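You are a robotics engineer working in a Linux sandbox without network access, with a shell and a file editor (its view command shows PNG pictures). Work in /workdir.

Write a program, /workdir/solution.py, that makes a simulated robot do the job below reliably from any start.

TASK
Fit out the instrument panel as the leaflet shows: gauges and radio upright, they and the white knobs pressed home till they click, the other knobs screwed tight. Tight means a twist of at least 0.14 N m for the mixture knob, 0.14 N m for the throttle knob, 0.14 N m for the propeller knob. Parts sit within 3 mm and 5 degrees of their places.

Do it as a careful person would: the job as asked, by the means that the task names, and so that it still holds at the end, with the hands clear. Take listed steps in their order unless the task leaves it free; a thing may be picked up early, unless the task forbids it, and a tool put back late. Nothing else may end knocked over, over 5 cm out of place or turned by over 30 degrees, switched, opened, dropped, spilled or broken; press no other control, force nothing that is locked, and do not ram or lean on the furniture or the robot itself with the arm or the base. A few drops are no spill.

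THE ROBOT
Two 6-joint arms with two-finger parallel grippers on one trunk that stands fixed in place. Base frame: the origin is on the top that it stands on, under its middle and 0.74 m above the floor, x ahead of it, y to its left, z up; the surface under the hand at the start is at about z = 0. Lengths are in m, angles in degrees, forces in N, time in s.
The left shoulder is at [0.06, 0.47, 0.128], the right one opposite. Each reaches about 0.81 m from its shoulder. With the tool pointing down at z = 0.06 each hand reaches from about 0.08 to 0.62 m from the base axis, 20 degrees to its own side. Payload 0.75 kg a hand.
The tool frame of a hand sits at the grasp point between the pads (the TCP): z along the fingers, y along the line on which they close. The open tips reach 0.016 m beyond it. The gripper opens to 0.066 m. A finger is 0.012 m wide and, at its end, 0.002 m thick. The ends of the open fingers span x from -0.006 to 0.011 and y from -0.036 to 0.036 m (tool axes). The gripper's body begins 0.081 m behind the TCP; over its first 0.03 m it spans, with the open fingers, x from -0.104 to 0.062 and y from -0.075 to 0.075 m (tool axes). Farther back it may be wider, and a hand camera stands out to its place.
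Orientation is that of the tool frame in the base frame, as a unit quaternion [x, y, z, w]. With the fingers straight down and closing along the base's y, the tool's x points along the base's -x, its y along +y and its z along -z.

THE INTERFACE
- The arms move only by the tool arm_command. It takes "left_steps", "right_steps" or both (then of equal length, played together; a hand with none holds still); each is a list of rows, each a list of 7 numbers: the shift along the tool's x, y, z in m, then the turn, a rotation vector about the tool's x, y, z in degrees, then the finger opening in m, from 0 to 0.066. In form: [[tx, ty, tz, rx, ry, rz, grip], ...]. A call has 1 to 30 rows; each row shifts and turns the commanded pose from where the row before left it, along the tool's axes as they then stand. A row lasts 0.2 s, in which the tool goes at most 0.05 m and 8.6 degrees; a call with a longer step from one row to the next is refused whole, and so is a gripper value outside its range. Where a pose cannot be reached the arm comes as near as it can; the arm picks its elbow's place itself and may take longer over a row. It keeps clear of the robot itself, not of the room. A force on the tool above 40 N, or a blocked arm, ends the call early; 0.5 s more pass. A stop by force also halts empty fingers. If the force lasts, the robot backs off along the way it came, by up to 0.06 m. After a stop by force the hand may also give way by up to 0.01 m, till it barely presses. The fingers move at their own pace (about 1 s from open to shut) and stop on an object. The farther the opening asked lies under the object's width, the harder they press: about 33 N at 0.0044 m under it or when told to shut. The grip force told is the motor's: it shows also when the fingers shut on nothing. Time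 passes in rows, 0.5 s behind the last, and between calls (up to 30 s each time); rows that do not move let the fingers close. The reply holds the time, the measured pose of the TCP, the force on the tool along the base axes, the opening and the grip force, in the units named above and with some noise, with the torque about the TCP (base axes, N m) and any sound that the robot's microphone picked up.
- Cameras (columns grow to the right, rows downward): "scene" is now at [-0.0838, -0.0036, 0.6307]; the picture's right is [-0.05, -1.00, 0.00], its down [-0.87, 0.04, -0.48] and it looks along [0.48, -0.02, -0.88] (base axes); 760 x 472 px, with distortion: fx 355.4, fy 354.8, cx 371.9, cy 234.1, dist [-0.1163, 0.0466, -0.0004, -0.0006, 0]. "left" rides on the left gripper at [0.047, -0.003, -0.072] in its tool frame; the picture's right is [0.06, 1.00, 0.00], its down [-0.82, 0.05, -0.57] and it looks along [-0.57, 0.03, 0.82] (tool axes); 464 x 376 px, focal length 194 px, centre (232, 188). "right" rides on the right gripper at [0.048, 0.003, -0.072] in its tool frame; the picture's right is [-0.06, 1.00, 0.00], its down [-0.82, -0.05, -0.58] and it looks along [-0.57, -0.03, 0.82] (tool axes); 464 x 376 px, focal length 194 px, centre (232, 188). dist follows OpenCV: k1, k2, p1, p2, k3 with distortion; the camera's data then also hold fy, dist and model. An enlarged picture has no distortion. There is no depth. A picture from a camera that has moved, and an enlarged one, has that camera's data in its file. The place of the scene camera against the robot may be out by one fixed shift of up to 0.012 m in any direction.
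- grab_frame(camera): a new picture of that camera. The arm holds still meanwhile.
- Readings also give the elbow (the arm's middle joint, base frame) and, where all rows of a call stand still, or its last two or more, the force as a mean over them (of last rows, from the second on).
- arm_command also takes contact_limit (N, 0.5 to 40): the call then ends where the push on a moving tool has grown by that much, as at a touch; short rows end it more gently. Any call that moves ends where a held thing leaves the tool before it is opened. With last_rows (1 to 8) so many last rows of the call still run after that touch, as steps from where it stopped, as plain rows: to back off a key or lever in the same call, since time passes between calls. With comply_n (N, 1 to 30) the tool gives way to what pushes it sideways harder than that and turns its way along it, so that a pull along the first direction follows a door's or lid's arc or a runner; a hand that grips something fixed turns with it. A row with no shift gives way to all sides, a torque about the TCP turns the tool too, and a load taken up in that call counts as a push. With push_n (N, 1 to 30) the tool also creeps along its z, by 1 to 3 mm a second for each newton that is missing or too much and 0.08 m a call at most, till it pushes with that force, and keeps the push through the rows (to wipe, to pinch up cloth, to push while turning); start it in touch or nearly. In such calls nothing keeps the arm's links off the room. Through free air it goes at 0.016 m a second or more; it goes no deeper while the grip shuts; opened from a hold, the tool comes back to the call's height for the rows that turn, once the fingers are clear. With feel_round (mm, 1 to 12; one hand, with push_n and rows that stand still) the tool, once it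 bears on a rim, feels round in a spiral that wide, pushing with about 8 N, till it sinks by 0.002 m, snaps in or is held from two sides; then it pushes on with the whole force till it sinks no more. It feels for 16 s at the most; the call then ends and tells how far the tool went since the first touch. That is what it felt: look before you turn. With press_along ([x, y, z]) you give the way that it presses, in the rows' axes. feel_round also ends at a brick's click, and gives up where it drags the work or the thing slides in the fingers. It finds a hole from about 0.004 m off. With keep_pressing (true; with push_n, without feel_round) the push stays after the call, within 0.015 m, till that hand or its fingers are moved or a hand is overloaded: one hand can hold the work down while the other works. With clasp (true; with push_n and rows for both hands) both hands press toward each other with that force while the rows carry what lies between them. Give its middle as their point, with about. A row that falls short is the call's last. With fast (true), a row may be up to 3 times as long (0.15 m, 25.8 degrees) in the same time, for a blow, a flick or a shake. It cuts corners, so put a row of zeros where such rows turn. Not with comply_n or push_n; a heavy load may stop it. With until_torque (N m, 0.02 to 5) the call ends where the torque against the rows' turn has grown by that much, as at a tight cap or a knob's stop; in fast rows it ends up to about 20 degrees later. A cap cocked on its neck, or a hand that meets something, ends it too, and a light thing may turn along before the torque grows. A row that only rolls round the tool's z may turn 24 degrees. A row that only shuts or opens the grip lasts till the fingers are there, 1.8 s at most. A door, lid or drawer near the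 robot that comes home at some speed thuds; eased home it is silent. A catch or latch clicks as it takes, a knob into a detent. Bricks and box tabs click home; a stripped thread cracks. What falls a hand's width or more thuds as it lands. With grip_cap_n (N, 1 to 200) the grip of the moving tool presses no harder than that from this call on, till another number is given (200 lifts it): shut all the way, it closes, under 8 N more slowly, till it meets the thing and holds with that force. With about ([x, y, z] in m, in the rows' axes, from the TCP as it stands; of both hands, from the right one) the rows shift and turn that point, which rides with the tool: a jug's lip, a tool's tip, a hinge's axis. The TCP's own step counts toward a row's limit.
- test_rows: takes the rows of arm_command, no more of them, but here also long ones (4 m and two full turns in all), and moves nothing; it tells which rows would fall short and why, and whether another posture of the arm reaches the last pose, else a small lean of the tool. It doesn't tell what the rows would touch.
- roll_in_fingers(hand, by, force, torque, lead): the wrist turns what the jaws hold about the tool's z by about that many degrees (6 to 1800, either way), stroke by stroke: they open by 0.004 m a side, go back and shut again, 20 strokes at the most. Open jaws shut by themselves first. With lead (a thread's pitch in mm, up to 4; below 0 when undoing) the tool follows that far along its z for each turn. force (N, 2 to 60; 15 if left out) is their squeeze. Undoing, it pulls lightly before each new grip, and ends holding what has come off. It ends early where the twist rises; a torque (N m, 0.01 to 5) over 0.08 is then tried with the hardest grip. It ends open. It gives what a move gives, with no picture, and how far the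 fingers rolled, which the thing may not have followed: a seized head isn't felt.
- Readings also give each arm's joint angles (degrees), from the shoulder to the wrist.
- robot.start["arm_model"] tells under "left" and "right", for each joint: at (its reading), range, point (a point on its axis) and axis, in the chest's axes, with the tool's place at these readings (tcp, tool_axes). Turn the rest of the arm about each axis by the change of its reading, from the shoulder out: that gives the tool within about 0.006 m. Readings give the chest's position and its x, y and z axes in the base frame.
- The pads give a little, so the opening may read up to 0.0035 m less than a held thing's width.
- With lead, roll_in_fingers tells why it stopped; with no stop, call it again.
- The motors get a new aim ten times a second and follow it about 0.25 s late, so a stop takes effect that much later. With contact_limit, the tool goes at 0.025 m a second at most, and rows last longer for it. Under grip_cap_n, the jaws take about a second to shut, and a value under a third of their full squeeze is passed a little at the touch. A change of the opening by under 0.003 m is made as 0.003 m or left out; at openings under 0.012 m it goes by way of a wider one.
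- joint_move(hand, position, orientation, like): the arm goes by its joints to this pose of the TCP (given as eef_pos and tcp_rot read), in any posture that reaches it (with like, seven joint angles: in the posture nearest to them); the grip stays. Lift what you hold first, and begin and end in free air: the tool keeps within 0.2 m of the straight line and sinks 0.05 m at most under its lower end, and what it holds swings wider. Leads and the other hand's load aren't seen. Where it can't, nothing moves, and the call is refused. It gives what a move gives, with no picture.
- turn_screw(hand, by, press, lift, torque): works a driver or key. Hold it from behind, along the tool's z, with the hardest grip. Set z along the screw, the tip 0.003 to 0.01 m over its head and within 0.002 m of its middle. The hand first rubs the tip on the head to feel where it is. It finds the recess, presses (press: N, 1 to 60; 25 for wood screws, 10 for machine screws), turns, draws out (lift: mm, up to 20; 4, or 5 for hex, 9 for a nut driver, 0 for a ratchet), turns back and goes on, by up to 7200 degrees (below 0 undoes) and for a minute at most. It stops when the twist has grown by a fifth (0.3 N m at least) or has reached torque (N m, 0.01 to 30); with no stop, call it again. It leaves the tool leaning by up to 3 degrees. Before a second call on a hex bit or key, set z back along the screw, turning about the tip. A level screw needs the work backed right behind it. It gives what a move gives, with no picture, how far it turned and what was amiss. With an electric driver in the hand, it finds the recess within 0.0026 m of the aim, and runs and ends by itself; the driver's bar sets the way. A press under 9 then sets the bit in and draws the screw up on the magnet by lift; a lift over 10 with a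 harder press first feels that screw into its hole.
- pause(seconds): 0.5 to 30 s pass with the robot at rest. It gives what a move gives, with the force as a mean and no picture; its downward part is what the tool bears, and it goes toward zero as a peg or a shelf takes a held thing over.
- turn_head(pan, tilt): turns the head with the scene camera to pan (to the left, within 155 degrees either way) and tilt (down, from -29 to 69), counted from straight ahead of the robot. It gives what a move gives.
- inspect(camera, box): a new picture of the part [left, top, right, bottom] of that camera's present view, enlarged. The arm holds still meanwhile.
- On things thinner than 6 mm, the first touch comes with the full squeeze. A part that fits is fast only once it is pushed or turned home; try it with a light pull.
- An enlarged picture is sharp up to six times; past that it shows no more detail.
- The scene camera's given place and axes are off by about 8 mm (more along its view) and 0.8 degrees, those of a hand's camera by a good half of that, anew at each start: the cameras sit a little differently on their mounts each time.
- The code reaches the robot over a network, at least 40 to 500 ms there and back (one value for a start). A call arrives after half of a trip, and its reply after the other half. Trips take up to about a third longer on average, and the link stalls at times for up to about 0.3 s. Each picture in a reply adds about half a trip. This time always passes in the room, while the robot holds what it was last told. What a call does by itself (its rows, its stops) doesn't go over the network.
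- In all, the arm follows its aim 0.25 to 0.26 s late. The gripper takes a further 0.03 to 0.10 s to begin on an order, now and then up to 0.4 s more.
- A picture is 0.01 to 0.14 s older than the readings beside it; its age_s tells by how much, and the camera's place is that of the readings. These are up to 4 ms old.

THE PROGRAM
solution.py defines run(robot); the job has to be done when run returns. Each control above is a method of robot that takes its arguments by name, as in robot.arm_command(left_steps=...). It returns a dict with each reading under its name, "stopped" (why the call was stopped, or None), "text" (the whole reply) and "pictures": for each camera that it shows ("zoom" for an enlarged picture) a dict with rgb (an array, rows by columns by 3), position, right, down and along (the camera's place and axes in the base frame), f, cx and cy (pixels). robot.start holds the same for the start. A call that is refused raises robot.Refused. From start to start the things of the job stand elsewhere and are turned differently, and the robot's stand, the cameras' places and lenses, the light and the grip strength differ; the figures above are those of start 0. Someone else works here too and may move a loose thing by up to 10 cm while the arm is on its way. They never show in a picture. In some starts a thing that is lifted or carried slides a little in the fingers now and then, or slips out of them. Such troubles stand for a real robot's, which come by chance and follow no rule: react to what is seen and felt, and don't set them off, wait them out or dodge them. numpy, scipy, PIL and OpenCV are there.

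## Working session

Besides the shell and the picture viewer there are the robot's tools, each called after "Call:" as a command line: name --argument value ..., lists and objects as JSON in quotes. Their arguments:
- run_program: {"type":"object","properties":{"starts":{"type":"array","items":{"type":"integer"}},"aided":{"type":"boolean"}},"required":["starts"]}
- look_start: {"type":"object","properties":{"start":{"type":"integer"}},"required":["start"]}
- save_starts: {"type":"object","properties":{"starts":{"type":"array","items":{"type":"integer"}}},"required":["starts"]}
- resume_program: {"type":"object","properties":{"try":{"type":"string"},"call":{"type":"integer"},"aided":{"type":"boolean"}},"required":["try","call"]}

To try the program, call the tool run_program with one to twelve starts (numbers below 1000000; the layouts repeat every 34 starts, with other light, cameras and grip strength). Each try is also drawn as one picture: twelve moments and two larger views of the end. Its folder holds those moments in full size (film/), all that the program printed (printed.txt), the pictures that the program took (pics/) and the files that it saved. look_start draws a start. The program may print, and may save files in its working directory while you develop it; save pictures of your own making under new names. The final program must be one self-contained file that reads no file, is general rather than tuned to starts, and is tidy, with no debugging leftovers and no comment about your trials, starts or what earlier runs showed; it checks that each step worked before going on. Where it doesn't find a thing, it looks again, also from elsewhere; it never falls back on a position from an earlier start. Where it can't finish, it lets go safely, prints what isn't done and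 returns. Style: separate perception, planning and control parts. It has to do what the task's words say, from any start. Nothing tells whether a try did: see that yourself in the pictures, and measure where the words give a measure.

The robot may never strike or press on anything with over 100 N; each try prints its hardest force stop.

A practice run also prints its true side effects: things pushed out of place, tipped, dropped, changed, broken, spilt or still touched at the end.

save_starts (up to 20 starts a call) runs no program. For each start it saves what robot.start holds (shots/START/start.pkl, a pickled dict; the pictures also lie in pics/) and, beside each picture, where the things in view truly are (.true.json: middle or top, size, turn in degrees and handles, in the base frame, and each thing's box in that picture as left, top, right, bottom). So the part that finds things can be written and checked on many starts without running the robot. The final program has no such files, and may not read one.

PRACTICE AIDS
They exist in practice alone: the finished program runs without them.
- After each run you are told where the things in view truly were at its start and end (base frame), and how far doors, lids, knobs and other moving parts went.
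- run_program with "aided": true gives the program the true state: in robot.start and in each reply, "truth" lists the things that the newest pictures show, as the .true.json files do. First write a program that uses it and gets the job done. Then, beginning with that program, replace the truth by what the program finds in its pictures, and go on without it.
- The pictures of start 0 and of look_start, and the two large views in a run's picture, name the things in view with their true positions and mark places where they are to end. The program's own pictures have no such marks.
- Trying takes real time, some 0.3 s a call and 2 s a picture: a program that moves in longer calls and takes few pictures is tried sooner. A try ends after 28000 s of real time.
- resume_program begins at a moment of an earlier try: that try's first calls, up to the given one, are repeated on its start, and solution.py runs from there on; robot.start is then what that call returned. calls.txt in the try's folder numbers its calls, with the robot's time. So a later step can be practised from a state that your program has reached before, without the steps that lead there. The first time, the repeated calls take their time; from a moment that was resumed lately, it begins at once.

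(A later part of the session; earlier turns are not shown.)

```bash
cd /workdir; ls; wc -l src/*; ls dev runs 2>/dev/null; cat dev/build.py; cat dev/log.py; cat dev/expbase.py
```

```text
__pycache__
dev
pics
runs
shots
solution.py
src
start0
tmp
   14 src/00_head.py
   87 src/10_geometry.py
  259 src/20_sight.py
  278 src/30_things.py
  123 src/35_finding.py
   58 src/40_kinematics.py
   41 src/45_calibration.py
  211 src/50_planning.py
  158 src/60_arm.py
   30 src/65_head.py
  108 src/70_scout.py
  241 src/75_carry.py
   51 src/80_job.py
  177 src/90_sheet.py
 1836 total
dev:
atlas.py
build.py
calscene.py
camerr.py
camerr_005_start0.pkl
camerr_006_start1.pkl
common.py
dialposes.pkl
dials.py
exp2.py
exp3.py
exp4.py
exp5.py
exp6.py
exp7.py
exp8.py
expbase.py
explib.py
fing.py
fit1.py
fit2.py
fit3.py
kin0.py
lib.py
log.py
mont.py
pan1.py
pan2.py
panel_ortho.png
panels.pkl
radio_face.png
rl.py
scene_005_start0.pkl
scene_006_start1.pkl
t_dims.py
t_find.py
t_find2.py
t_knob.py
t_leaf.py
t_panel.py
t_plan.py
t_radio.py
t_radio2.py
trk.py

runs:
002_start1
004_start0
005_start0
006_start1
007_start0
007_start1
007_start2
007_start3
007_start4
007_start5
008_start1
009_start0
010_start0
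011_start0
012_start0
013_start0
014_start0
# build.py [extra files...]: concatenates src/*.py (+ extras) into solution.py ; lib.py is src alone for dev imports
import sys,glob,os
os.chdir('/workdir')
parts=[open(f).read().strip('\n') for f in sorted(glob.glob('src/*.py'))]
def join(ps):
    out=ps[0]
    for p in ps[1:]: out+='\n\n\n'+p
    return out+'\n'
open('dev/lib.py','w').write(join(parts))
if len(sys.argv)>1:
    extra=[open('dev/'+f).read() for f in sys.argv[1:] if f!='final']
    open('solution.py','w').write(join(parts+extra))
import pickle, time, traceback
np.set_printoptions(precision=4,suppress=True,linewidth=170)
class Log:
    def __init__(s,robot):
        s.r=robot; s.items=[('start',{},s.strip(robot.start))]; s.Refused=robot.Refused; s.start=robot.start; s.truth={}; s.keep(robot.start); s.sights=[]
    def keep(s,r):
        for t in r.get('truth',[]) or []: s.truth[t['name']]=t
    def strip(s,r):
        d=dict(r); d['pictures']={c:{k:v for k,v in p.items() if k!='rgb'} for c,p in r.get('pictures',{}).items()}
        return d
    def __getattr__(s,name):
        f=getattr(s.r,name)
        def g(**kw):
            t=time.time()
            r=f(**kw); d=s.strip(r); d['real']=time.time()-t
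            s.items.append((name,kw,d)); s.keep(r)
            return r
        return g
    def save(s):
        pickle.dump(s.items,open('log.pkl','wb')); pickle.dump(SIGHTS,open('sights.pkl','wb')); pickle.dump(MOVES,open('moves.pkl','wb'))
SIGHTS=[]; MOVES=[]; LOG=[]
def n_(): return len(LOG[0].items)-1
_look=Arm.look
def look(self,*a,**k):
    s=_look(self,*a,**k); SIGHTS.append(dict(call=n_(),hand=self.hand,frame=s.frame,tool=self.tool,q=self.q,opening=self.opening)); return s
Arm.look=look
_send=Arm.send
def send(self,aims,**o):
    q0,a0=self.q.copy(),self.aim.copy(); r=_send(self,aims,**o)
    MOVES.append(dict(call=n_(),hand=self.hand,q0=q0,a0=a0,aim=aims[-1],q=self.q,way=self.way.copy(),ok=r,opt=o,force=self.force,n=len(aims))); return r
Arm.send=send
def mm(T): v=six(T); return np.r_[v[:3]*1000,np.degrees(v[3:])].round(2)
def extra(text): return [l for l in text.split('\n') if not l.startswith(('left_','right_','chest','head pan','time:','left joints','right joints','stops so far'))]
def run(robot):
    R=Log(robot); LOG.append(R)
    try: main(R)
    finally: R.save()
def travel(arm,bench,goal,without=(),load=np.zeros((0,3))):
    q=arm.calibration.joints(goal); room,path=route(arm,q,arm.opening,bench.solids(without),load)
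    ok=arm.follow(path); m=mm(inverse(goal)@arm.tool)
    if room<0.01 or not ok or abs(m[:3]).max()>4: print('  travel',n_(),len(path),round(room,4),ok,m,extra(arm.text))
def park(arm,bench):
    s=1 if arm.hand=='left' else -1
    travel(arm,bench,shift(0.27,0.5*s,0.3)@FINGERS_DOWN)
def view_pose(arm,target,dist,yaw,tilt):
    T=turn(Z,yaw)@FINGERS_DOWN@turn(Y,tilt); cam=T@arm.calibration.mount; d=unit(cam[:3,2]-0.3*cam[:3,1])
    T[:3,3]=np.array(target)-dist*d-cam[:3,3]; return T
def calibrate(arm,bench):
    P=bench.panel; K=arm.kinematics; cal=arm.calibration; side=np.sign(K.shoulder[1])
    for i,(twist,tilt) in enumerate(((0,0),(90,-20),(90,20),(-90,20),(-90,-20))):
        for y in np.arange(0,0.2,0.02):
            target=P.frame[:3,3]+(0,side*y,0); az=math.degrees(math.atan2(*(target-K.shoulder)[1::-1]))
            T=view_pose(arm,target,0.19,az+twist,tilt); q=cal.joints(T)
            if K.ease(q)>3 and clearance(arm,[q],arm.opening,bench.solids())>0.02: break
        else: print('no view',twist,tilt); continue
        travel(arm,bench,T); s=arm.look()
        f=P.measure([s],P.frame,0.03 if i==0 else 0.015,[.012,.012,.008,2,2,2]); s.clear[:]=1; t=fit_pose([s],arm.tool,[Hand.tips(arm.opening)],(0.008,0.003,0.001),[.005]*3+[1]*3)
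        if 0: print('view',twist,tilt,y,f.agreeing,f.in_view,mm(inverse(P.frame)@f.frame),'tips',t.agreeing,t.in_view,mm(inverse(arm.tool)@t.frame))
        if f.agreeing>=8:
            cal.panel_views.append((arm.q,*cal.weighed(s,f))); cal.tip_views.append(cal.weighed(s,t)); cal.learn(P.frame)
        TIPS.append((inverse(s.frame)@t.frame))
    print('errors',cal.errors[:6].round(2),(cal.errors[6:12]*1000).round(2),np.degrees(cal.errors[12:]).round(2))
    print('   res',np.abs([mm(inverse(P.frame)@cal.tool(q)@cal.camera_on_tool()@seen) for q,seen,w in cal.panel_views]).max(0))
    for t in TIPS[:1]: print('   tip',(placed(cal.camera_on_tool()@t,(0.003,0,0.016))*1000).round(2))
    TIPS.clear()
TIPS=[]
def setup(R):
    arms={h:Arm(R,h) for h in('left','right')}; bench=Bench([a.kinematics.shoulder for a in arms.values()]); head=Head(R); P=bench.panel
    s=head.sight(R.start['pictures']['scene']); P.frame=find_panel(s)
    lf=R.truth['leaflet']; bench.leaflet=upright((*lf['centre'][:2],0),lf['yaw']+90)@shift(-0.096)
    for a in arms.values(): a.reset_aim(); park(a,bench)
    s=head.face(0); f=P.measure([s],P.frame,0.015,[.01,.01,.015,1,1,3]); z=head.look(P.solids()[0].corners())
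    f=P.measure([z],f.frame,0.002,[.01,.01,.015,1,1,3]); P.frame=head.level_by(f.frame); print('panel',mm(P.frame),f.agreeing,mm(head.error))
    for n in Gauge.HEIGHTS:
        g=Gauge(n); t=R.truth[n+' gauge']; g.frame=upright((*t['centre'][:2],g.height),t['yaw']); bench.parts.append(g)
    return arms,bench,head
def say(tag,arm,goal=None): print(tag,n_(),'' if goal is None else mm(inverse(goal)@arm.tool),'F',arm.force,'w',arm.opening,extra(arm.text))
```

```bash
cd /workdir; cat src/00_head.py src/10_geometry.py src/20_sight.py
```

```text
"""Fit out the instrument panel: six gauges, the radio, two white knobs and three screw knobs.

Perception finds the panel and the parts with the scene camera and measures them with the hand cameras.
Planning picks an arm, a grasp and a free path. Control moves the soft arms and seats each part.
"""
import base64
import itertools
import math
from dataclasses import dataclass, replace

import cv2
import numpy as np
from scipy.optimize import least_squares
from scipy.spatial.transform import Rotation
# ======================================================================================
# Geometry: poses are 4 x 4 matrices, lengths metres, angles degrees unless said otherwise
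# ======================================================================================

X, Y, Z = np.eye(3)


def pose(xyz=(0, 0, 0), rotvec=(0, 0, 0)):
    """Pose from a position and a rotation vector in radians."""
    result = np.eye(4)
    result[:3, :3] = cv2.Rodrigues(np.array(rotvec, float))[0]
    result[:3, 3] = xyz
    return result


def shift(x=0.0, y=0.0, z=0.0):
    return pose((x, y, z))


def turn(axis, degrees):
    return pose(rotvec=np.multiply(axis, math.radians(degrees)))


def inverse(frame):
    result = np.eye(4)
    result[:3, :3] = frame[:3, :3].T
    result[:3, 3] = -frame[:3, :3].T @ frame[:3, 3]
    return result


def placed(frame, points):
    """Points of a frame, expressed in the frame's parent."""
    return np.asarray(points, float) @ frame[:3, :3].T + frame[:3, 3]


def six(frame):
    """Position and rotation vector (radians) of a pose as one vector."""
    return np.r_[frame[:3, 3], Rotation.from_matrix(frame[:3, :3]).as_rotvec()]


def unit(vector):
    return np.asarray(vector, float) / max(np.linalg.norm(vector), 1e-12)


def wrapped(degrees):
    return (degrees + 180.0) % 360.0 - 180.0


def yaw_of(frame):
    return math.degrees(math.atan2(frame[1, 0], frame[0, 0]))


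def angle_between(a, b):
    return math.degrees(math.acos(np.clip(unit(a) @ unit(b), -1, 1)))


def lean_of(frame):
    """Angle between a frame's z axis and the vertical."""
    return angle_between(frame[:3, 2], Z)


def upright(xyz, yaw=0.0):
    return pose(xyz, (0, 0, math.radians(yaw)))


def swung(frame, z_axis):
    """The frame turned the shortest way about its origin until its z lies along z_axis."""
    result = turn(unit(np.cross(frame[:3, 2], z_axis)), angle_between(frame[:3, 2], z_axis)) @ frame
    result[:3, 3] = frame[:3, 3]
    return result


def gap(a, b):
    """Distance and angle between two poses."""
    difference = six(inverse(a) @ b)
    return np.linalg.norm(difference[:3]), math.degrees(np.linalg.norm(difference[3:]))


def between(start, end, step):
    """Poses on the straight way from start to end, at most step metres and 300 step degrees apart."""
    distance, angle = gap(start, end)
    change = six(inverse(start) @ end)
    count = 1 + int(max(distance, angle / 300) / step)
    return [start @ pose(change[:3] * k / count, change[3:] * k / count) for k in range(1, count + 1)]


FINGERS_DOWN = turn(Y, 180)
# ======================================================================================
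# Perception: pictures, printed artwork, outlines and pose fitting
# ======================================================================================

def camera_pose(picture):
    """The camera's pose as the robot reads it."""
    frame = pose(picture["position"])
    frame[:3, :3] = Rotation.from_matrix(np.c_[picture["right"], picture["down"], picture["along"]]).as_matrix()
    return frame


class Sight:
    """A picture and the pose of its camera in the world."""

    def __init__(self, picture, frame, blinds=()):
        self.rgb = np.asarray(picture["rgb"], np.float32)
        self.size = np.array(self.rgb.shape[1::-1])
        self.frame = frame
        self.focal = np.array([picture["f"], picture.get("fy", picture["f"])])
        self.centre = np.array([picture["cx"], picture["cy"]]) - 0.5
        self.lens = picture.get("dist", (0, 0, 0, 0))[:4]
        self.light = np.percentile(self.rgb[::4, ::4, 1], 90).clip(100, 200) / 200
        self.likenesses = {}
        self.blinds = blinds
        self.clear = np.ones(self.rgb.shape[:2], np.float32)
        self.hide([])

    def project(self, points):
        """Pixels of world points; points behind the camera land far outside the picture."""
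        local = placed(inverse(self.frame), points)
        flat = np.clip(local[..., :2] / np.maximum(local[..., 2:], 1e-4), -50, 50)
        x, y = flat[..., 0], flat[..., 1]
        k1, k2, p1, p2 = self.lens
        r2 = np.minimum(x * x + y * y, 3)
        radial = 1 + k1 * r2 + k2 * r2 * r2
        bent = np.stack([x * radial + 2 * p1 * x * y + p2 * (r2 + 2 * x * x),
                         y * radial + 2 * p2 * x * y + p1 * (r2 + 2 * y * y)], -1)
        return self.centre + self.focal * bent

    def read(self, image, pixels, border=cv2.BORDER_REPLICATE):
        """Values of an image of this view at a grid or a list of pixels."""
        grid = np.asarray(pixels, np.float32)
        values = cv2.remap(image, grid.reshape(-1, grid.shape[-2], 2), None, cv2.INTER_LINEAR, borderMode=border)
        return values.reshape(grid.shape[:-1] + image.shape[2:])

    def shows(self, pixels):
        return self.read(self.clear, pixels, cv2.BORDER_CONSTANT) > 0.99

    def hide(self, solids, margin=0.002):
        """Leave out what the picture shows of these solids and of the robot."""
        self.clear[:] = 1
        for corners in [*self.blinds, *(solid.corners(margin) for solid in solids)]:
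            depths = placed(inverse(self.frame), corners)[:, 2] - 0.01
            ahead = depths > 0
            if ahead.any():
                part = (depths[ahead, None] / (depths[ahead, None] - depths[~ahead]))[..., None]
                cuts = corners[ahead, None] * (1 - part) + corners[~ahead] * part
                pixels = self.project(np.r_[corners[ahead], cuts.reshape(-1, 3)])
                cv2.fillConvexPoly(self.clear, cv2.convexHull(np.round(pixels).astype(np.int32)), 0.0)

    def footprint(self, frame):
        """Pixels per metre along a frame's x and y, as a 2 x 2 matrix."""
        pixels = self.project(placed(frame, [(0, 0, 0), (0.001, 0, 0), (0, 0.001, 0)]))
        return (pixels[1:] - pixels[0]).T / 0.001

    def flattened(self, frame, columns, rows, pitch, image=None):
        """The frame's xy plane seen square on, and the picture's pixels for it."""
        pixels = self.project(placed(frame, lattice(columns, rows, pitch)))
        return self.read(self.rgb if image is None else image, pixels), pixels


def enlarged(robot, camera, whole, points):
    """An enlarged picture of world points, given the camera's whole view."""
    pixels = whole.project(points)
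    low = np.clip(pixels.min(0), 0, whole.size - 40)
    high = np.clip(pixels.max(0), low + 40, whole.size)
    return robot.inspect(camera=camera, box=[int(value) for value in (*low, *high)])["pictures"]["zoom"]


def lattice(columns, rows, pitch):
    """Points of a picture that lies centred on the xy plane, y up."""
    xs, ys = (np.arange(columns) - (columns - 1) / 2) * pitch, ((rows - 1) / 2 - np.arange(rows)) * pitch
    return np.stack(np.broadcast_arrays(xs[None], ys[:, None], 0.0), -1)


class Artwork:
    """A printed patch of the sheet."""

    PITCH = 1 / 3000
    sheet = None

    def __init__(self, left, top, width, height):
        self.cut = np.s_[top:top + height, left:left + width]
        self.tiles = {}

    @property
    def image(self):
        if Artwork.sheet is None:
            coded = np.frombuffer(base64.b64decode(SHEET), np.uint8)
            Artwork.sheet = cv2.imdecode(coded, cv2.IMREAD_COLOR)[..., ::-1].astype(np.float32)
        return Artwork.sheet[self.cut]

    def tile(self, x, y, width, height, pitch, yaw=0.0):
        """Part of the artwork as a camera with that pitch on it would show it."""
        key = (x, y, width, height, pitch, yaw)
        if key not in self.tiles:
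            soft = cv2.GaussianBlur(self.image, (0, 0), 0.55 * pitch / self.PITCH, borderType=cv2.BORDER_REPLICATE)
            points = placed(upright((x, y, 0), -yaw), lattice(round(width / pitch), round(height / pitch), pitch))
            pixels = points[..., :2] * (1, -1) / self.PITCH + (np.array(soft.shape[1::-1]) - 1) / 2
            self.tiles[key] = cv2.remap(soft, pixels.astype(np.float32), None, cv2.INTER_LINEAR,
                                        borderMode=cv2.BORDER_REPLICATE)
        return self.tiles[key]


def peak_offset(before, at, after):
    """Where the parabola through three neighbouring values peaks."""
    bend = before - 2 * at + after
    return np.clip(0.5 * (before - after) / np.minimum(bend, -1e-6), -1, 1)


class Print:
    """Artwork at a place on a thing, measured tile by tile. A mark is (point, pixel, weight)."""

    def __init__(self, artwork, centre, tiles):
        self.artwork, self.centre, self.tiles = artwork, np.array(centre, float), tiles

    def marks(self, sight, frame, reach):
        results = [self.match(sight, frame, tile, reach) for tile in self.tiles]
        return [result for result in results if result], sum(result is not None for result in results)

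    def match(self, sight, frame, tile, reach):
        """A mark; False where the tile is in view but not there; None where it cannot be judged."""
        x, y, width, height = tile
        point = self.centre + (x, y, 0)
        spot = frame @ pose(point)
        rim = placed(spot, [(u * width / 2, v * height / 2, 0) for u, v in ((0, 0), (1, 0), (-1, 0), (0, 1), (0, -1))])
        facing = angle_between(sight.frame[:3, 3] - spot[:3, 3], spot[:3, 2])
        if facing > 72 or not sight.shows(sight.project(rim)).all():
            return None
        scale = sight.footprint(spot)
        grain = abs(np.linalg.det(scale)) ** -0.5
        pitch = Artwork.PITCH * 2 ** (max(0, math.floor(2 * math.log2(grain / Artwork.PITCH))) / 2)
        if min(width, height) < 5 * pitch:
            return None
        pattern = self.artwork.tile(x, y, width, height, pitch)
        if pattern.std((0, 1)).max() < 12:
            return None
        margin = max(2, math.ceil(reach / pitch)) + 1
        seen, _ = sight.flattened(spot, pattern.shape[1] + 2 * margin, pattern.shape[0] + 2 * margin, pitch)
        scores = cv2.matchTemplate(seen, pattern, cv2.TM_CCOEFF_NORMED)
        _, score, _, (column, row) = cv2.minMaxLoc(scores[1:-1, 1:-1])
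        if score < 0.7:
            return False
        found = np.array([column + 1 + peak_offset(*scores[row + 1, column:column + 3]) - margin,
                          margin - row - 1 - peak_offset(*scores[row:row + 3, column + 1]), 0]) * pitch
        down, right = np.gradient(pattern, axis=(0, 1))
        slopes = np.c_[right.ravel(), -down.ravel()]
        strengths, axes = np.linalg.eigh(slopes.T @ slopes)
        sharpness = axes * np.sqrt(2 * np.maximum(strengths, 0) / strengths.sum()) @ axes.T
        return point, sight.project(placed(spot, found)), sharpness @ np.linalg.inv(scale) / (0.2 * max(pitch, grain))


class Edges:
    """Edges of a thing, found where a mix of the colours drops from the thing to what lies behind it.

    Edges that the camera sees before or behind another solid of the same thing are left out.
    """

    def __init__(self, mix, contrast, segments, other=None):
        self.mix, self.contrast, self.segments = np.array(mix, np.float32), contrast, np.array(segments, float)
        self.other = other

    def border(self, sight, frame):
        """The edges as pairs of ends, running clockwise round the thing in the picture."""
        return self.segments

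    def marks(self, sight, frame, reach):
        ends = self.border(sight, frame)
        pixels = sight.project(placed(frame, ends))
        lengths = np.minimum(np.linalg.norm(pixels[:, 1] - pixels[:, 0], axis=1), 2000)
        passed = np.r_[0, np.cumsum(lengths)]
        stations = np.linspace(0, passed[-1], int(np.clip(passed[-1] / 3, 12, 90)), endpoint=False) + 1e-3
        index = np.minimum(np.searchsorted(passed, stations) - 1, len(ends) - 1)
        part = ((stations - passed[index]) / np.maximum(lengths[index], 1e-3))[:, None]
        points = ends[index, 0] * (1 - part) + ends[index, 1] * part
        along = (pixels[index, 1] - pixels[index, 0]) / np.maximum(lengths[index], 1e-3)[:, None]
        outward = along[:, ::-1] * (1, -1)
        centres = sight.project(placed(frame, points))
        scale = sight.focal[0] / np.linalg.norm(placed(frame, points.mean(0)) - sight.frame[:3, 3])
        span = max(2.0, reach * scale)
        steps = np.arange(-span - 2, span + 2.01, 0.5)
        probes = centres[:, None] + steps[None, :, None] * outward[:, None]
        visible = sight.shows(centres[:, None] + np.array([-2, 2])[None, :, None] * outward[:, None]).all(1)
        if self.other:
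            rays = points - placed(inverse(frame), sight.frame[:3, 3])
            rays /= np.linalg.norm(rays, axis=1, keepdims=True)
            visible &= self.other.distance(points + rays * np.linspace(-0.06, 0.06, 41)[:, None, None]).min(0) > 0.001
        profile = sum(sight.read(sight.rgb, probes + side * along[:, None]) for side in (-1, 0, 1)) @ self.mix / 3
        drop = profile[:, :-6] - profile[:, 6:]
        best = (drop[:, 1:-1] * (1 - 0.4 * (steps[4:-4] / span) ** 2)).argmax(1) + 1
        before, at, after = (drop[np.arange(len(drop)), best + k] for k in (-1, 0, 1))
        found = centres + (steps[best + 3] + 0.5 * peak_offset(before, at, after))[:, None] * outward
        good = visible & (at > self.contrast * sight.light) & (at >= np.maximum(before, after) - 1)
        blur = max(0.35, 0.00012 * scale)
        return [(points[i], found[i], np.outer(outward[i], outward[i]) / blur) for i in np.flatnonzero(good)], \
            int(visible.sum())


class Outline(Edges):
    """The silhouette of a convex body, given by its corners."""

    def border(self, sight, frame):
        pixels = sight.project(placed(frame, self.segments)).astype(np.float32)
        ring = self.segments[cv2.convexHull(pixels, returnPoints=False).ravel()]
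        return np.stack([ring, np.roll(ring, -1, 0)], 1)


@dataclass
class Fit:
    """A measured pose, how many of the marks in view agree with it, and how well they pin it down."""
    frame: np.ndarray
    agreeing: int
    in_view: int
    information: np.ndarray

    @property
    def share(self):
        return self.agreeing / max(self.in_view, 1)


def fit_pose(sights, frame, features, reaches, spread):
    """Refine a pose on its features. spread is the doubt about it: metres and degrees along its own axes."""
    spread = np.r_[spread[:3], np.radians(spread[3:])]
    change, agreeing, in_view, information = np.zeros(6), 0, 0, np.zeros((6, 6))
    for reach in reaches:
        groups, in_view = [], 0
        for sight in sights:
            results = [feature.marks(sight, frame @ pose(change[:3], change[3:]), reach) for feature in features]
            in_view += sum(count for _, count in results)
            marks = [mark for found, _ in results for mark in found]
            if marks:
                groups.append((sight, *map(np.array, zip(*marks))))
        if not groups:
            return Fit(frame, 0, in_view, np.zeros((6, 6)))

        def misses(values):
            moved = frame @ pose(values[:3], values[3:])
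            return np.concatenate([np.einsum("nij,nj->ni", weights, sight.project(placed(moved, points)) - pixels)
                                   for sight, points, pixels, weights in groups])

        for softness in (30, 10, 4, 2, 2, 2):
            miss = misses(change)
            trust = (1 + (miss ** 2).sum(1, keepdims=True) / softness ** 2) ** -0.5
            slopes = np.array([((misses(change + 1e-5 * axis) - miss) * trust).ravel() / 1e-5 for axis in np.eye(6)])
            information = slopes @ slopes.T
            pull = slopes @ (miss * trust).ravel() + change / spread ** 2
            change = change - np.linalg.solve(information + np.diag(spread ** -2.0), pull)
        agreeing = int((np.linalg.norm(misses(change), axis=1) < 4).sum())
    return Fit(frame @ pose(change[:3], change[3:]), agreeing, in_view, information)
```

```bash
cd /workdir; cat src/30_things.py src/35_finding.py
```

```text
# ======================================================================================
# Perception: what the things look like and what room they take
# ======================================================================================

# Mixes of red, green and blue in which things of each colour stand out.
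MIXES = {"black": (-0.4, -0.4, -0.2), "red": (1, -1, 0), "blue": (-1, 0, 1), "white": (0, 0, 1),
         "grey": (-0.8, -0.3, 0.6)}


def ring(radius, z, count=24):
    angles = np.linspace(0, 2 * np.pi, count, endpoint=False)
    return np.c_[radius * np.cos(angles), radius * np.sin(angles), np.full(count, z)]


@dataclass
class Solid:
    """A box or a cylinder about the origin of a frame."""
    frame: np.ndarray
    half: tuple
    is_round: bool = False

    def at(self, frame):
        return Solid(frame @ self.frame, self.half, self.is_round)

    def corners(self, margin=0.0):
        x, y, z = np.add(self.half, margin)
        if self.is_round:
            return placed(self.frame, np.r_[ring(x, -z, 12), ring(x, z, 12)])
        return placed(self.frame, list(itertools.product((-x, x), (-y, y), (-z, z))))

    def distance(self, points):
        local = np.abs(placed(inverse(self.frame), points))
        if self.is_round:
            beyond = np.stack([np.hypot(local[..., 0], local[..., 1]), local[..., 2]], -1) - self.half[1:]
        else:
            beyond = local - self.half
        return np.linalg.norm(np.maximum(beyond, 0), axis=-1) + np.minimum(beyond.max(-1), 0)


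def box(width, depth, bottom, top, x=0.0, y=0.0):
    return Solid(shift(x, y, (bottom + top) / 2), (width / 2, depth / 2, (top - bottom) / 2))


def post(radius, bottom, top, x=0.0, y=0.0):
    return Solid(shift(x, y, (bottom + top) / 2), (radius, radius, (top - bottom) / 2), True)


def rod(radius, start, end):
    length = np.linalg.norm(end - start)
    return Solid(swung(pose((start + end) / 2), end - start), (radius, radius, length / 2 + radius / 2), True)


class Panel:
    """The panel's frame lies at the middle of its top: x to the right and y up, as its labels read."""

    HEIGHT, WIDTH, DEPTH = 0.051, 0.330, 0.235
    HOLE, SLOT = (0.0457, 0.0457), (0.1007, 0.0267)
    SHAFT_TOP = 0.0305
    # Name: the place's x and y, its label's y and width.
    PLACES = {
        "airspeed": (-0.118, 0.076, 0.041, 0.040), "horizon": (-0.042, 0.076, 0.041, 0.038),
        "altitude": (0.034, 0.076, 0.041, 0.038), "turn": (-0.118, -0.002, -0.037, 0.024),
        "heading": (-0.042, -0.002, -0.037, 0.038), "climb": (0.034, -0.002, -0.037, 0.028),
        "radio": (-0.042, -0.078, -0.1055, 0.028), "throttle": (0.122, 0.074, 0.047, 0.042),
        "propeller": (0.122, 0.004, -0.023, 0.046), "mixture": (0.122, -0.066, -0.093, 0.038)}

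    def __init__(self):
        self.frame = None
        self.words, self.letters = [], []
        for index, (x, _, y, width) in enumerate(self.PLACES.values()):
            artwork = Artwork(144 * (index % 6), 144 + 42 * (index // 6), 144, 42)
            self.words.append(Print(artwork, (x, y, 0), [(0, 0, width + 0.002, 0.014)]))
            self.letters.append(Print(artwork, (x, y, 0), [(k * width / 3, 0, width / 3 + 0.002, 0.013)
                                                           for k in (-1, 0, 1)]))

    @classmethod
    def place(cls, name, z=0.0):
        return shift(*cls.PLACES[name][:2], z)

    def solids(self):
        shafts = [post(0.005, 0, self.SHAFT_TOP, *self.PLACES[name][:2]) for name in list(self.PLACES)[7:]]
        return [solid.at(self.frame) for solid in (box(self.WIDTH, self.DEPTH, -self.HEIGHT, 0),
                                                   box(self.WIDTH + 0.044, 0.026, -self.HEIGHT, -0.042), *shafts)]

    def measure(self, sights, frame, reach, spread):
        if reach > 0.003:
            frame = fit_pose(sights, frame, self.words, (reach, reach / 3), spread).frame
        return fit_pose(sights, frame, self.letters, (0.002, 0.001), spread)


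class Hand:
    """The gripper in its tool frame."""

    TIP = 0.016
    OPEN = 0.066
    # Corners of the finger on the +y side, y counted from its pad.
    FINGER = np.array([(0.008, 0, TIP), (-0.002, 0, TIP), (0.008, 0.002, TIP), (-0.002, 0.002, TIP),
                       (0.019, 0.006, -0.036), (-0.022, 0.006, -0.036), (0.019, 0.025, -0.036),
                       (-0.018, 0.025, -0.036)])
    ROOT = np.array(list(itertools.product((-0.028, 0.028), (0.006, 0.036), (-0.036, -0.085))))
    BODY = [box(0.075, 0.15, -0.13, -0.081, x=-0.002), box(0.07, 0.05, -0.135, -0.081, x=-0.07),
            box(0.026, 0.026, -0.095, -0.062, x=0.05)]
    TIP_EDGES = np.array([[(0.0154, 0.0179, -0.0196), (0.0084, 0.0025, 0.0152)],
                          [(0.007, 0, 0.0159), (-0.0008, 0, 0.016)],
                          [(-0.0016, 0.0001, 0.0142), (-0.0136, 0.0035, -0.0166)]])

    @staticmethod
    def both_sides(points, opening):
        return [(points + (0, opening / 2, 0)) * (1, side, 1) for side in (-1, 1)]

    @classmethod
    def fingers(cls, opening):
        """The convex pieces that hide things from the hand's camera."""
        root = cls.ROOT * (1, 1, 0) + (0, 0, -0.04)
        return cls.both_sides(cls.FINGER, opening) + cls.both_sides(np.r_[root, root * (0.7, 1, 1.5)], opening)

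    @classmethod
    def tips(cls, opening):
        left, right = cls.both_sides(cls.TIP_EDGES, opening)
        return Edges(MIXES["black"], 25, np.r_[left, right[:, ::-1]])

    @classmethod
    def skin(cls, opening):
        """Points spread over the gripper, for judging its clearance."""
        finger = np.concatenate([cls.FINGER[:4] * (1 - t) + cls.FINGER[4:] * t for t in (0, 0.15, 0.3, 0.5, 0.75, 1)])
        finger = np.r_[finger, (finger[0::2] + finger[1::2]) / 2, cls.ROOT]
        grid = np.array(list(itertools.product((-1, 0, 1), (-1, -0.5, 0, 0.5, 1), (-1, 1))))
        return np.concatenate(cls.both_sides(finger, opening) + [placed(s.frame, grid * s.half) for s in cls.BODY])


@dataclass
class Grasp:
    """A tool pose in a part's frame, the width that the fingers hold there and their opening on the way in."""
    frame: np.ndarray
    width: float
    opening: float
    tilt: float
    rights: bool = False  # It can take the part off its side and stand it face up.


def pinch(point, yaw, tilt, width, pad_middle=0.003, rights=False):
    """The grasp with the middle of the fingertips at a point, turned and then tipped about their closing line."""
    frame = upright(point, yaw) @ FINGERS_DOWN @ turn(Y, tilt) @ shift(-pad_middle, 0, -Hand.TIP)
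    return Grasp(frame, width, min(width + 0.02, Hand.OPEN), tilt, rights)


class Part:
    """A loose part. Its frame lies at the middle of its face, with z out of the face.

    Its home is a pose on the panel; entry is how far above that it first meets its hole or shaft.
    """

    TILTS = (0, 12, -12, 24, -24, 35)
    SPINS = (0,)
    loose_doubt = (0.003, 0.003, 0.003, 3, 3, 3)

    def __init__(self, name, height, shape, features, home, entry):
        self.name, self.height, self.shape, self.features = name, height, shape, features
        self.home, self.entry = home, entry
        self.standing = shift(z=height)
        self.frame = None
        self.fitted = False

    def solids(self, frame=None):
        return [solid.at(self.frame if frame is None else frame) for solid in self.shape]

    def corners(self, frame=None, margin=0.0):
        return np.concatenate([solid.corners(margin) for solid in self.solids(frame)])

    def spun_like(self, frame, wanted):
        """Of the poses that look the same as this frame, the one nearest to the wanted pose."""
        return min((frame @ turn(Z, spin) for spin in self.SPINS), key=lambda spun: gap(spun, wanted)[1])

    def doubt(self, frame, metres, degrees):
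        """How far a part that rests on something may lie from this frame, along the frame's axes."""
        up = np.abs(frame[2, :3])
        return np.r_[metres * (1 - up) + 0.0005 * up, degrees * up * (len(self.SPINS) == 1) + 0.1]

    def measure(self, sights, frame, reach, spread):
        reaches = [r for r in (reach, reach / 3) if r > 0.001] + [0.001, 0.001]
        return fit_pose(sights, frame, self.features, reaches, spread)


class Gauge(Part):
    HEIGHTS = {"airspeed": 0.033, "horizon": 0.045, "altitude": 0.039, "turn": 0.036, "heading": 0.042, "climb": 0.030}
    WIDTH, BEZEL = 0.054, 0.0115

    def __init__(self, name):
        height = self.HEIGHTS[name]
        self.dial = Artwork(144 * list(self.HEIGHTS).index(name), 0, 144, 144)
        steps = (-0.0162, -0.0054, 0.0054, 0.0162)
        tiles = [(x, y, 0.016, 0.016) for x in steps for y in steps if math.hypot(x, y) < 0.02]
        shape = [box(self.WIDTH, self.WIDTH, -self.BEZEL, 0), box(0.045, 0.045, -height, 0)]
        super().__init__(name + " gauge", height, shape, [Print(self.dial, (0, 0, 0), tiles)],
                         Panel.place(name, self.BEZEL), height - self.BEZEL)

    def grasps(self, frame):
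        return [pinch((0, 0, -0.007), yaw, tilt, self.WIDTH) for yaw in range(0, 360, 90) for tilt in self.TILTS]

    def search(self, sight, centre, extent):
        return [artwork_match(sight, centre + self.height * Z, extent, self.dial, 0.042)]


class Radio(Part):
    BEZEL, SHAFT, SHAFTS = 0.0095, 0.010, (-0.0402, 0.0402)
    lying = shift(z=0.018) @ turn(X, 80.5)

    def __init__(self):
        bezel, case = box(0.110, 0.034, -self.BEZEL, 0), box(0.100, 0.026, -0.034, -self.BEZEL)
        shafts = [post(0.003, 0, self.SHAFT, x) for x in self.SHAFTS]
        tiles = [(x, 0.002, 0.011, 0.016) for x in (-0.013, -0.0045, 0.0045, 0.013)]
        tiles += [(x, -0.0105, 0.013, 0.008) for x in (-0.0157, -0.001, 0.0147)]
        self.face = Artwork(864, 0, 144, 84)
        features = [Print(self.face, (0, 0.0004, 0.0008), tiles),
                    Outline(MIXES["black"], 25, bezel.corners(-0.0003), case),
                    Outline(MIXES["grey"], 14, case.corners(), bezel)]
        super().__init__("radio", 0.034, [bezel, case, *shafts], features,
                         Panel.place("radio", self.BEZEL), 0.034 - self.BEZEL)

    def grasps(self, frame):
        """Standing, it is held by its bezel; lying, by a shaft to be stood up or by face and back to be moved."""
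        if lean_of(frame) < 45:
            return [pinch((0, 0, -0.0055), yaw, tilt, 0.034) for yaw in (0, 180) for tilt in self.TILTS]
        grasps = [pinch((x, -0.004, 0.0048), 90, tilt, 0.006, rights=True)
                  for x in self.SHAFTS for tilt in (32, 40, 48)]
        for yaw, tilt in itertools.product((0, 180), self.TILTS):
            grasps.append(pinch((0, 0, 0), yaw, tilt, 0.034))
            grasps[-1].frame = shift(0, 0.002, -0.017) @ turn(X, -90) @ grasps[-1].frame
        return grasps

    def search(self, sight, centre, extent):
        body = np.concatenate([solid.corners() for solid in self.shape[:2]])
        along = np.linspace(-0.045, 0.045, 7)[:, None] * X
        tops = [(along * 1.15 + (0, 0.017, -0.005), "jet", 0.3), (along + (0, 0.013, -0.026), "jet", -0.3)]
        postures = [turn(Z, yaw) @ self.lying for yaw in range(0, 360, 10)]
        lying = silhouette_matches(sight, centre, extent, postures, "any", body, tops)[:1]
        return [*lying, artwork_match(sight, centre + self.height * Z, extent, self.face, 0.034)]


class Knob(Part):
    SPINS = tuple(range(0, 360, 30))
    loose_doubt = (0.002, 0.002, 0.001, 0.1, 0.1, 0.01)

    def __init__(self, name, colour, radius, height, bevel, foot, home, entry):
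        crown = np.r_[ring(radius - 0.7 * bevel, 0), ring(radius, -bevel)]
        self.colour, self.radius = colour, radius
        self.body = np.r_[crown, ring(radius, foot - height)]
        outlines = [Outline(MIXES[colour], 14, body) for body in (crown, self.body)]
        super().__init__(name + " knob", height, [post(radius, -height, 0)], outlines, home, entry)

    def grasps(self, frame):
        return [pinch((0, 0, -0.62 * self.height), 0, tilt, 2 * self.radius, 0) for tilt in self.TILTS]

    def search(self, sight, centre, extent):
        return silhouette_matches(sight, centre, extent, [self.standing], self.colour, self.body[::2])


class PushKnob(Knob):
    def __init__(self, name, x):
        home = Panel.place("radio", Radio.BEZEL + 0.016) @ shift(x)
        super().__init__(name, "white", 0.0093, 0.0145, 0.002, 0.0125, home, Radio.SHAFT - 0.0015)


class ScrewKnob(Knob):
    """Its home is where the thread catches it."""

    PITCH = 0.001

    def __init__(self, name, colour):
        home = Panel.place(name, Panel.SHAFT_TOP + 0.0185)
        super().__init__(name, colour, 0.0138, 0.020, 0.004, 0.0045 if colour == "black" else 0.002, home, 0.002)


def kit():
    """The parts in the leaflet's order."""
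    return [*(Gauge(name) for name in Gauge.HEIGHTS), Radio(),
            *(PushKnob(name, x) for name, x in zip(("volume", "tuning"), Radio.SHAFTS)),
            ScrewKnob("mixture", "red"), ScrewKnob("propeller", "blue"), ScrewKnob("throttle", "black")]
# ======================================================================================
# Perception: finding things in a picture
# ======================================================================================

def best_match(sight, centre, extent, pitch, patterns, image=None, method=cv2.TM_CCOEFF_NORMED):
    """Where on a level plane one of several patterns fits best: (score, key, position)."""
    columns, rows = (round(length / pitch) for length in extent)
    flat, _ = sight.flattened(pose(centre), columns, rows, pitch, image)
    results = []
    for key, pattern in patterns.items():
        scores = cv2.matchTemplate(flat, pattern, method)
        _, score, _, (column, row) = cv2.minMaxLoc(scores)
        results.append((score, key, centre + lattice(*scores.shape[::-1], pitch)[row, column]))
    return max(results, key=lambda result: result[0])


def artwork_match(sight, centre, extent, artwork, size):
    """The score and the pose of the best place for artwork that lies face up."""
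    pitch = 0.0015
    patterns = {yaw: artwork.tile(0, 0, size, size, pitch, yaw) for yaw in range(0, 360, 10)}
    score, yaw, position = best_match(sight, centre, np.add(extent, size), pitch, patterns)
    return score, upright(position, yaw)


def find_panel(sight):
    """The panel's rough pose, by its grey plate and its dark openings."""
    pitch, patterns = 0.003, {}
    for yaw in range(-135, -44, 3):
        x, y, _ = np.moveaxis(placed(turn(Z, -yaw), lattice(96, 124, pitch)), -1, 0)
        pattern = np.where((abs(x) < Panel.WIDTH / 2) & (abs(y) < Panel.DEPTH / 2), 0.45, 0.8)
        for name, (middle_x, middle_y, *_) in list(Panel.PLACES.items())[:7]:
            width, depth = Panel.SLOT if name == "radio" else Panel.HOLE
            pattern[(abs(x - middle_x) < width / 2) & (abs(y - middle_y) < depth / 2)] = 0.0
        patterns[yaw] = cv2.GaussianBlur(pattern.astype(np.float32), (0, 0), 1)
    shade = np.log(sight.rgb[..., 0] + 10)
    _, yaw, position = best_match(sight, np.array([0.3, 0, Panel.HEIGHT]), (0.56, 1.0), pitch, patterns, shade)
    return upright(position, yaw)


def find_leaflet(sight):
    """The middle of the leaflet's foot, with x pointing to its back, by where the table gives way to the paper."""
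    pitch, patterns = 0.004, {}
    for yaw in range(-20, 21, 2):
        x, y, _ = np.moveaxis(placed(turn(Z, -yaw), lattice(48, 120, pitch)), -1, 0)
        paper = (abs(y) < 0.21) & (0 < x) & (x < 0.02)
        around = (abs(y) < 0.24) & (abs(x) < 0.02) & ~paper
        patterns[yaw] = (paper / paper.sum() - around / around.sum()).astype(np.float32)
    score, yaw, position = best_match(sight, np.array([0.55, 0, 0]), (0.42, 1.2), pitch, patterns,
                                      likeness(sight, "white"), cv2.TM_CCORR)
    return score, upright(position, yaw)


def likeness(sight, colour):
    """How much each pixel looks like that colour and unlike the table, from 0 to 1."""
    if colour not in sight.likenesses:
        pixels = sight.rgb[::3, ::3].reshape(-1, 3) + 1
        red, green, blue = pixels.T
        tan = pixels[(blue < 0.83 * green) & (blue > 0.4 * green) & (red > 0.9 * green) & (red < 1.4 * green)
                     & (green > 70)]
        table = np.median(tan, 0) if len(tan) > 50 else np.array([200.0, 185.0, 130.0])
        red, green, blue = np.moveaxis(np.log((cv2.GaussianBlur(sight.rgb, (0, 0), 0.6) + 4) / table), -1, 0)

        def above(values, threshold, softness):
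            return np.clip(0.5 + (values - threshold) / softness, 0, 1)

        plain = above(-abs(red - blue + 0.2), -0.8, 0.2) * above(green - red, -0.5, 0.2)
        looks = {"black": above(-green, 0.75, 0.3) * plain, "red": above(red - green, 0.45, 0.3),
                 "blue": above(blue - red, 0.95, 0.4), "white": above(blue - red, 0.17, 0.12) * above(blue, 0.05, 0.2)}
        looks["jet"] = above(-green, 1.2, 0.7)
        looks["any"] = np.maximum(above(-green, 0.5, 0.3), above(blue - red, 0.17, 0.12))
        sight.likenesses = {name: image.astype(np.float32) for name, image in looks.items()}
    return sight.likenesses[colour]


def silhouette_matches(sight, centre, extent, postures, colour, corners, patches=()):
    """Scores and poses at which a convex body fills its silhouette with its colour and nothing around it.

    A patch is some points of the body, a colour and what that colour counts for there.
    """
    pitch = 0.004
    spots = (lattice(round(extent[0] / pitch), round(extent[1] / pitch), pitch) + centre).reshape(-1, 3)
    middle = sight.project(spots + placed(postures[0], corners.mean(0)) * Z)[:, None]
    spots = spots[(sight.shows(middle) & (sight.read(likeness(sight, colour), middle) > 0.5))[:, 0]][:4000]
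    if not len(spots):
        return []
    compass = ring(1, 0, 16)[:, :2]
    margin = 0.003 * sight.focal[0] / np.linalg.norm(spots - sight.frame[:3, 3], axis=1)[:, None, None] + 1
    postures = [pose(-placed(posture, corners.mean(0)) * (1, 1, 0)) @ posture for posture in postures]
    scores = np.zeros((len(postures), len(spots)))
    for index, posture in enumerate(postures):
        pixels = sight.project(spots[:, None] + placed(posture, corners))
        rim = np.take_along_axis(pixels, (pixels @ compass.T).argmax(1)[..., None], 1)
        outside, centres = rim + margin * compass, pixels.mean(1, keepdims=True)
        outside, rim = (np.concatenate([p * t + np.roll(p, 1, 1) * (1 - t) for t in (0.25, 0.5, 0.75, 1)], 1)
                        for p in (outside, rim))
        tests = [(0.75 * rim + 0.25 * centres, colour, 0.5), (0.3 * rim + 0.7 * centres, colour, 0.5),
                 (outside, colour, -1)]
        tests += [(sight.project(spots[:, None] + placed(posture, points)), *rest) for points, *rest in patches]
        for probes, look, weight in tests:
            seen, unsure = sight.shows(probes), 0.1 * probes.shape[1]
            filled = (sight.read(likeness(sight, look), probes) * seen).sum(1)
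            scores[index] += weight * (filled + 0.5 * unsure * (weight < 0)) / (seen.sum(1) + unsure)
    matches = []
    for spot in np.argsort(-scores.max(0))[:400]:
        frame = pose(spots[spot]) @ postures[scores[:, spot].argmax()]
        if scores[:, spot].max() > 0.25 and all(gap(frame, other)[0] > 0.025 for _, other in matches):
            matches.append((scores[:, spot].max(), frame))
    return matches


def find_part(part, views, others):
    """The part's most likely pose in some views, or None. A view is a sight and a level patch: centre and extent."""
    matches = []
    for sight, centre, extent in views:
        sight.hide(others)
        matches += [(score, frame, sight) for score, frame in part.search(sight, np.array(centre, float), extent)]
    best = (0.0, None)
    for score, frame, sight in sorted(matches, key=lambda match: -match[0])[:5]:
        if score > 0.45 and all(solid.distance(frame[:3, 3]) > 0 for solid in others):
            fit = part.measure([sight], frame, 0.006, part.doubt(frame, 0.005, 6))
            if fit.agreeing >= 4 and fit.share > 0.45 and score + fit.share > best[0]:
                best = (score + fit.share, fit.frame)
    return best[1]
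```

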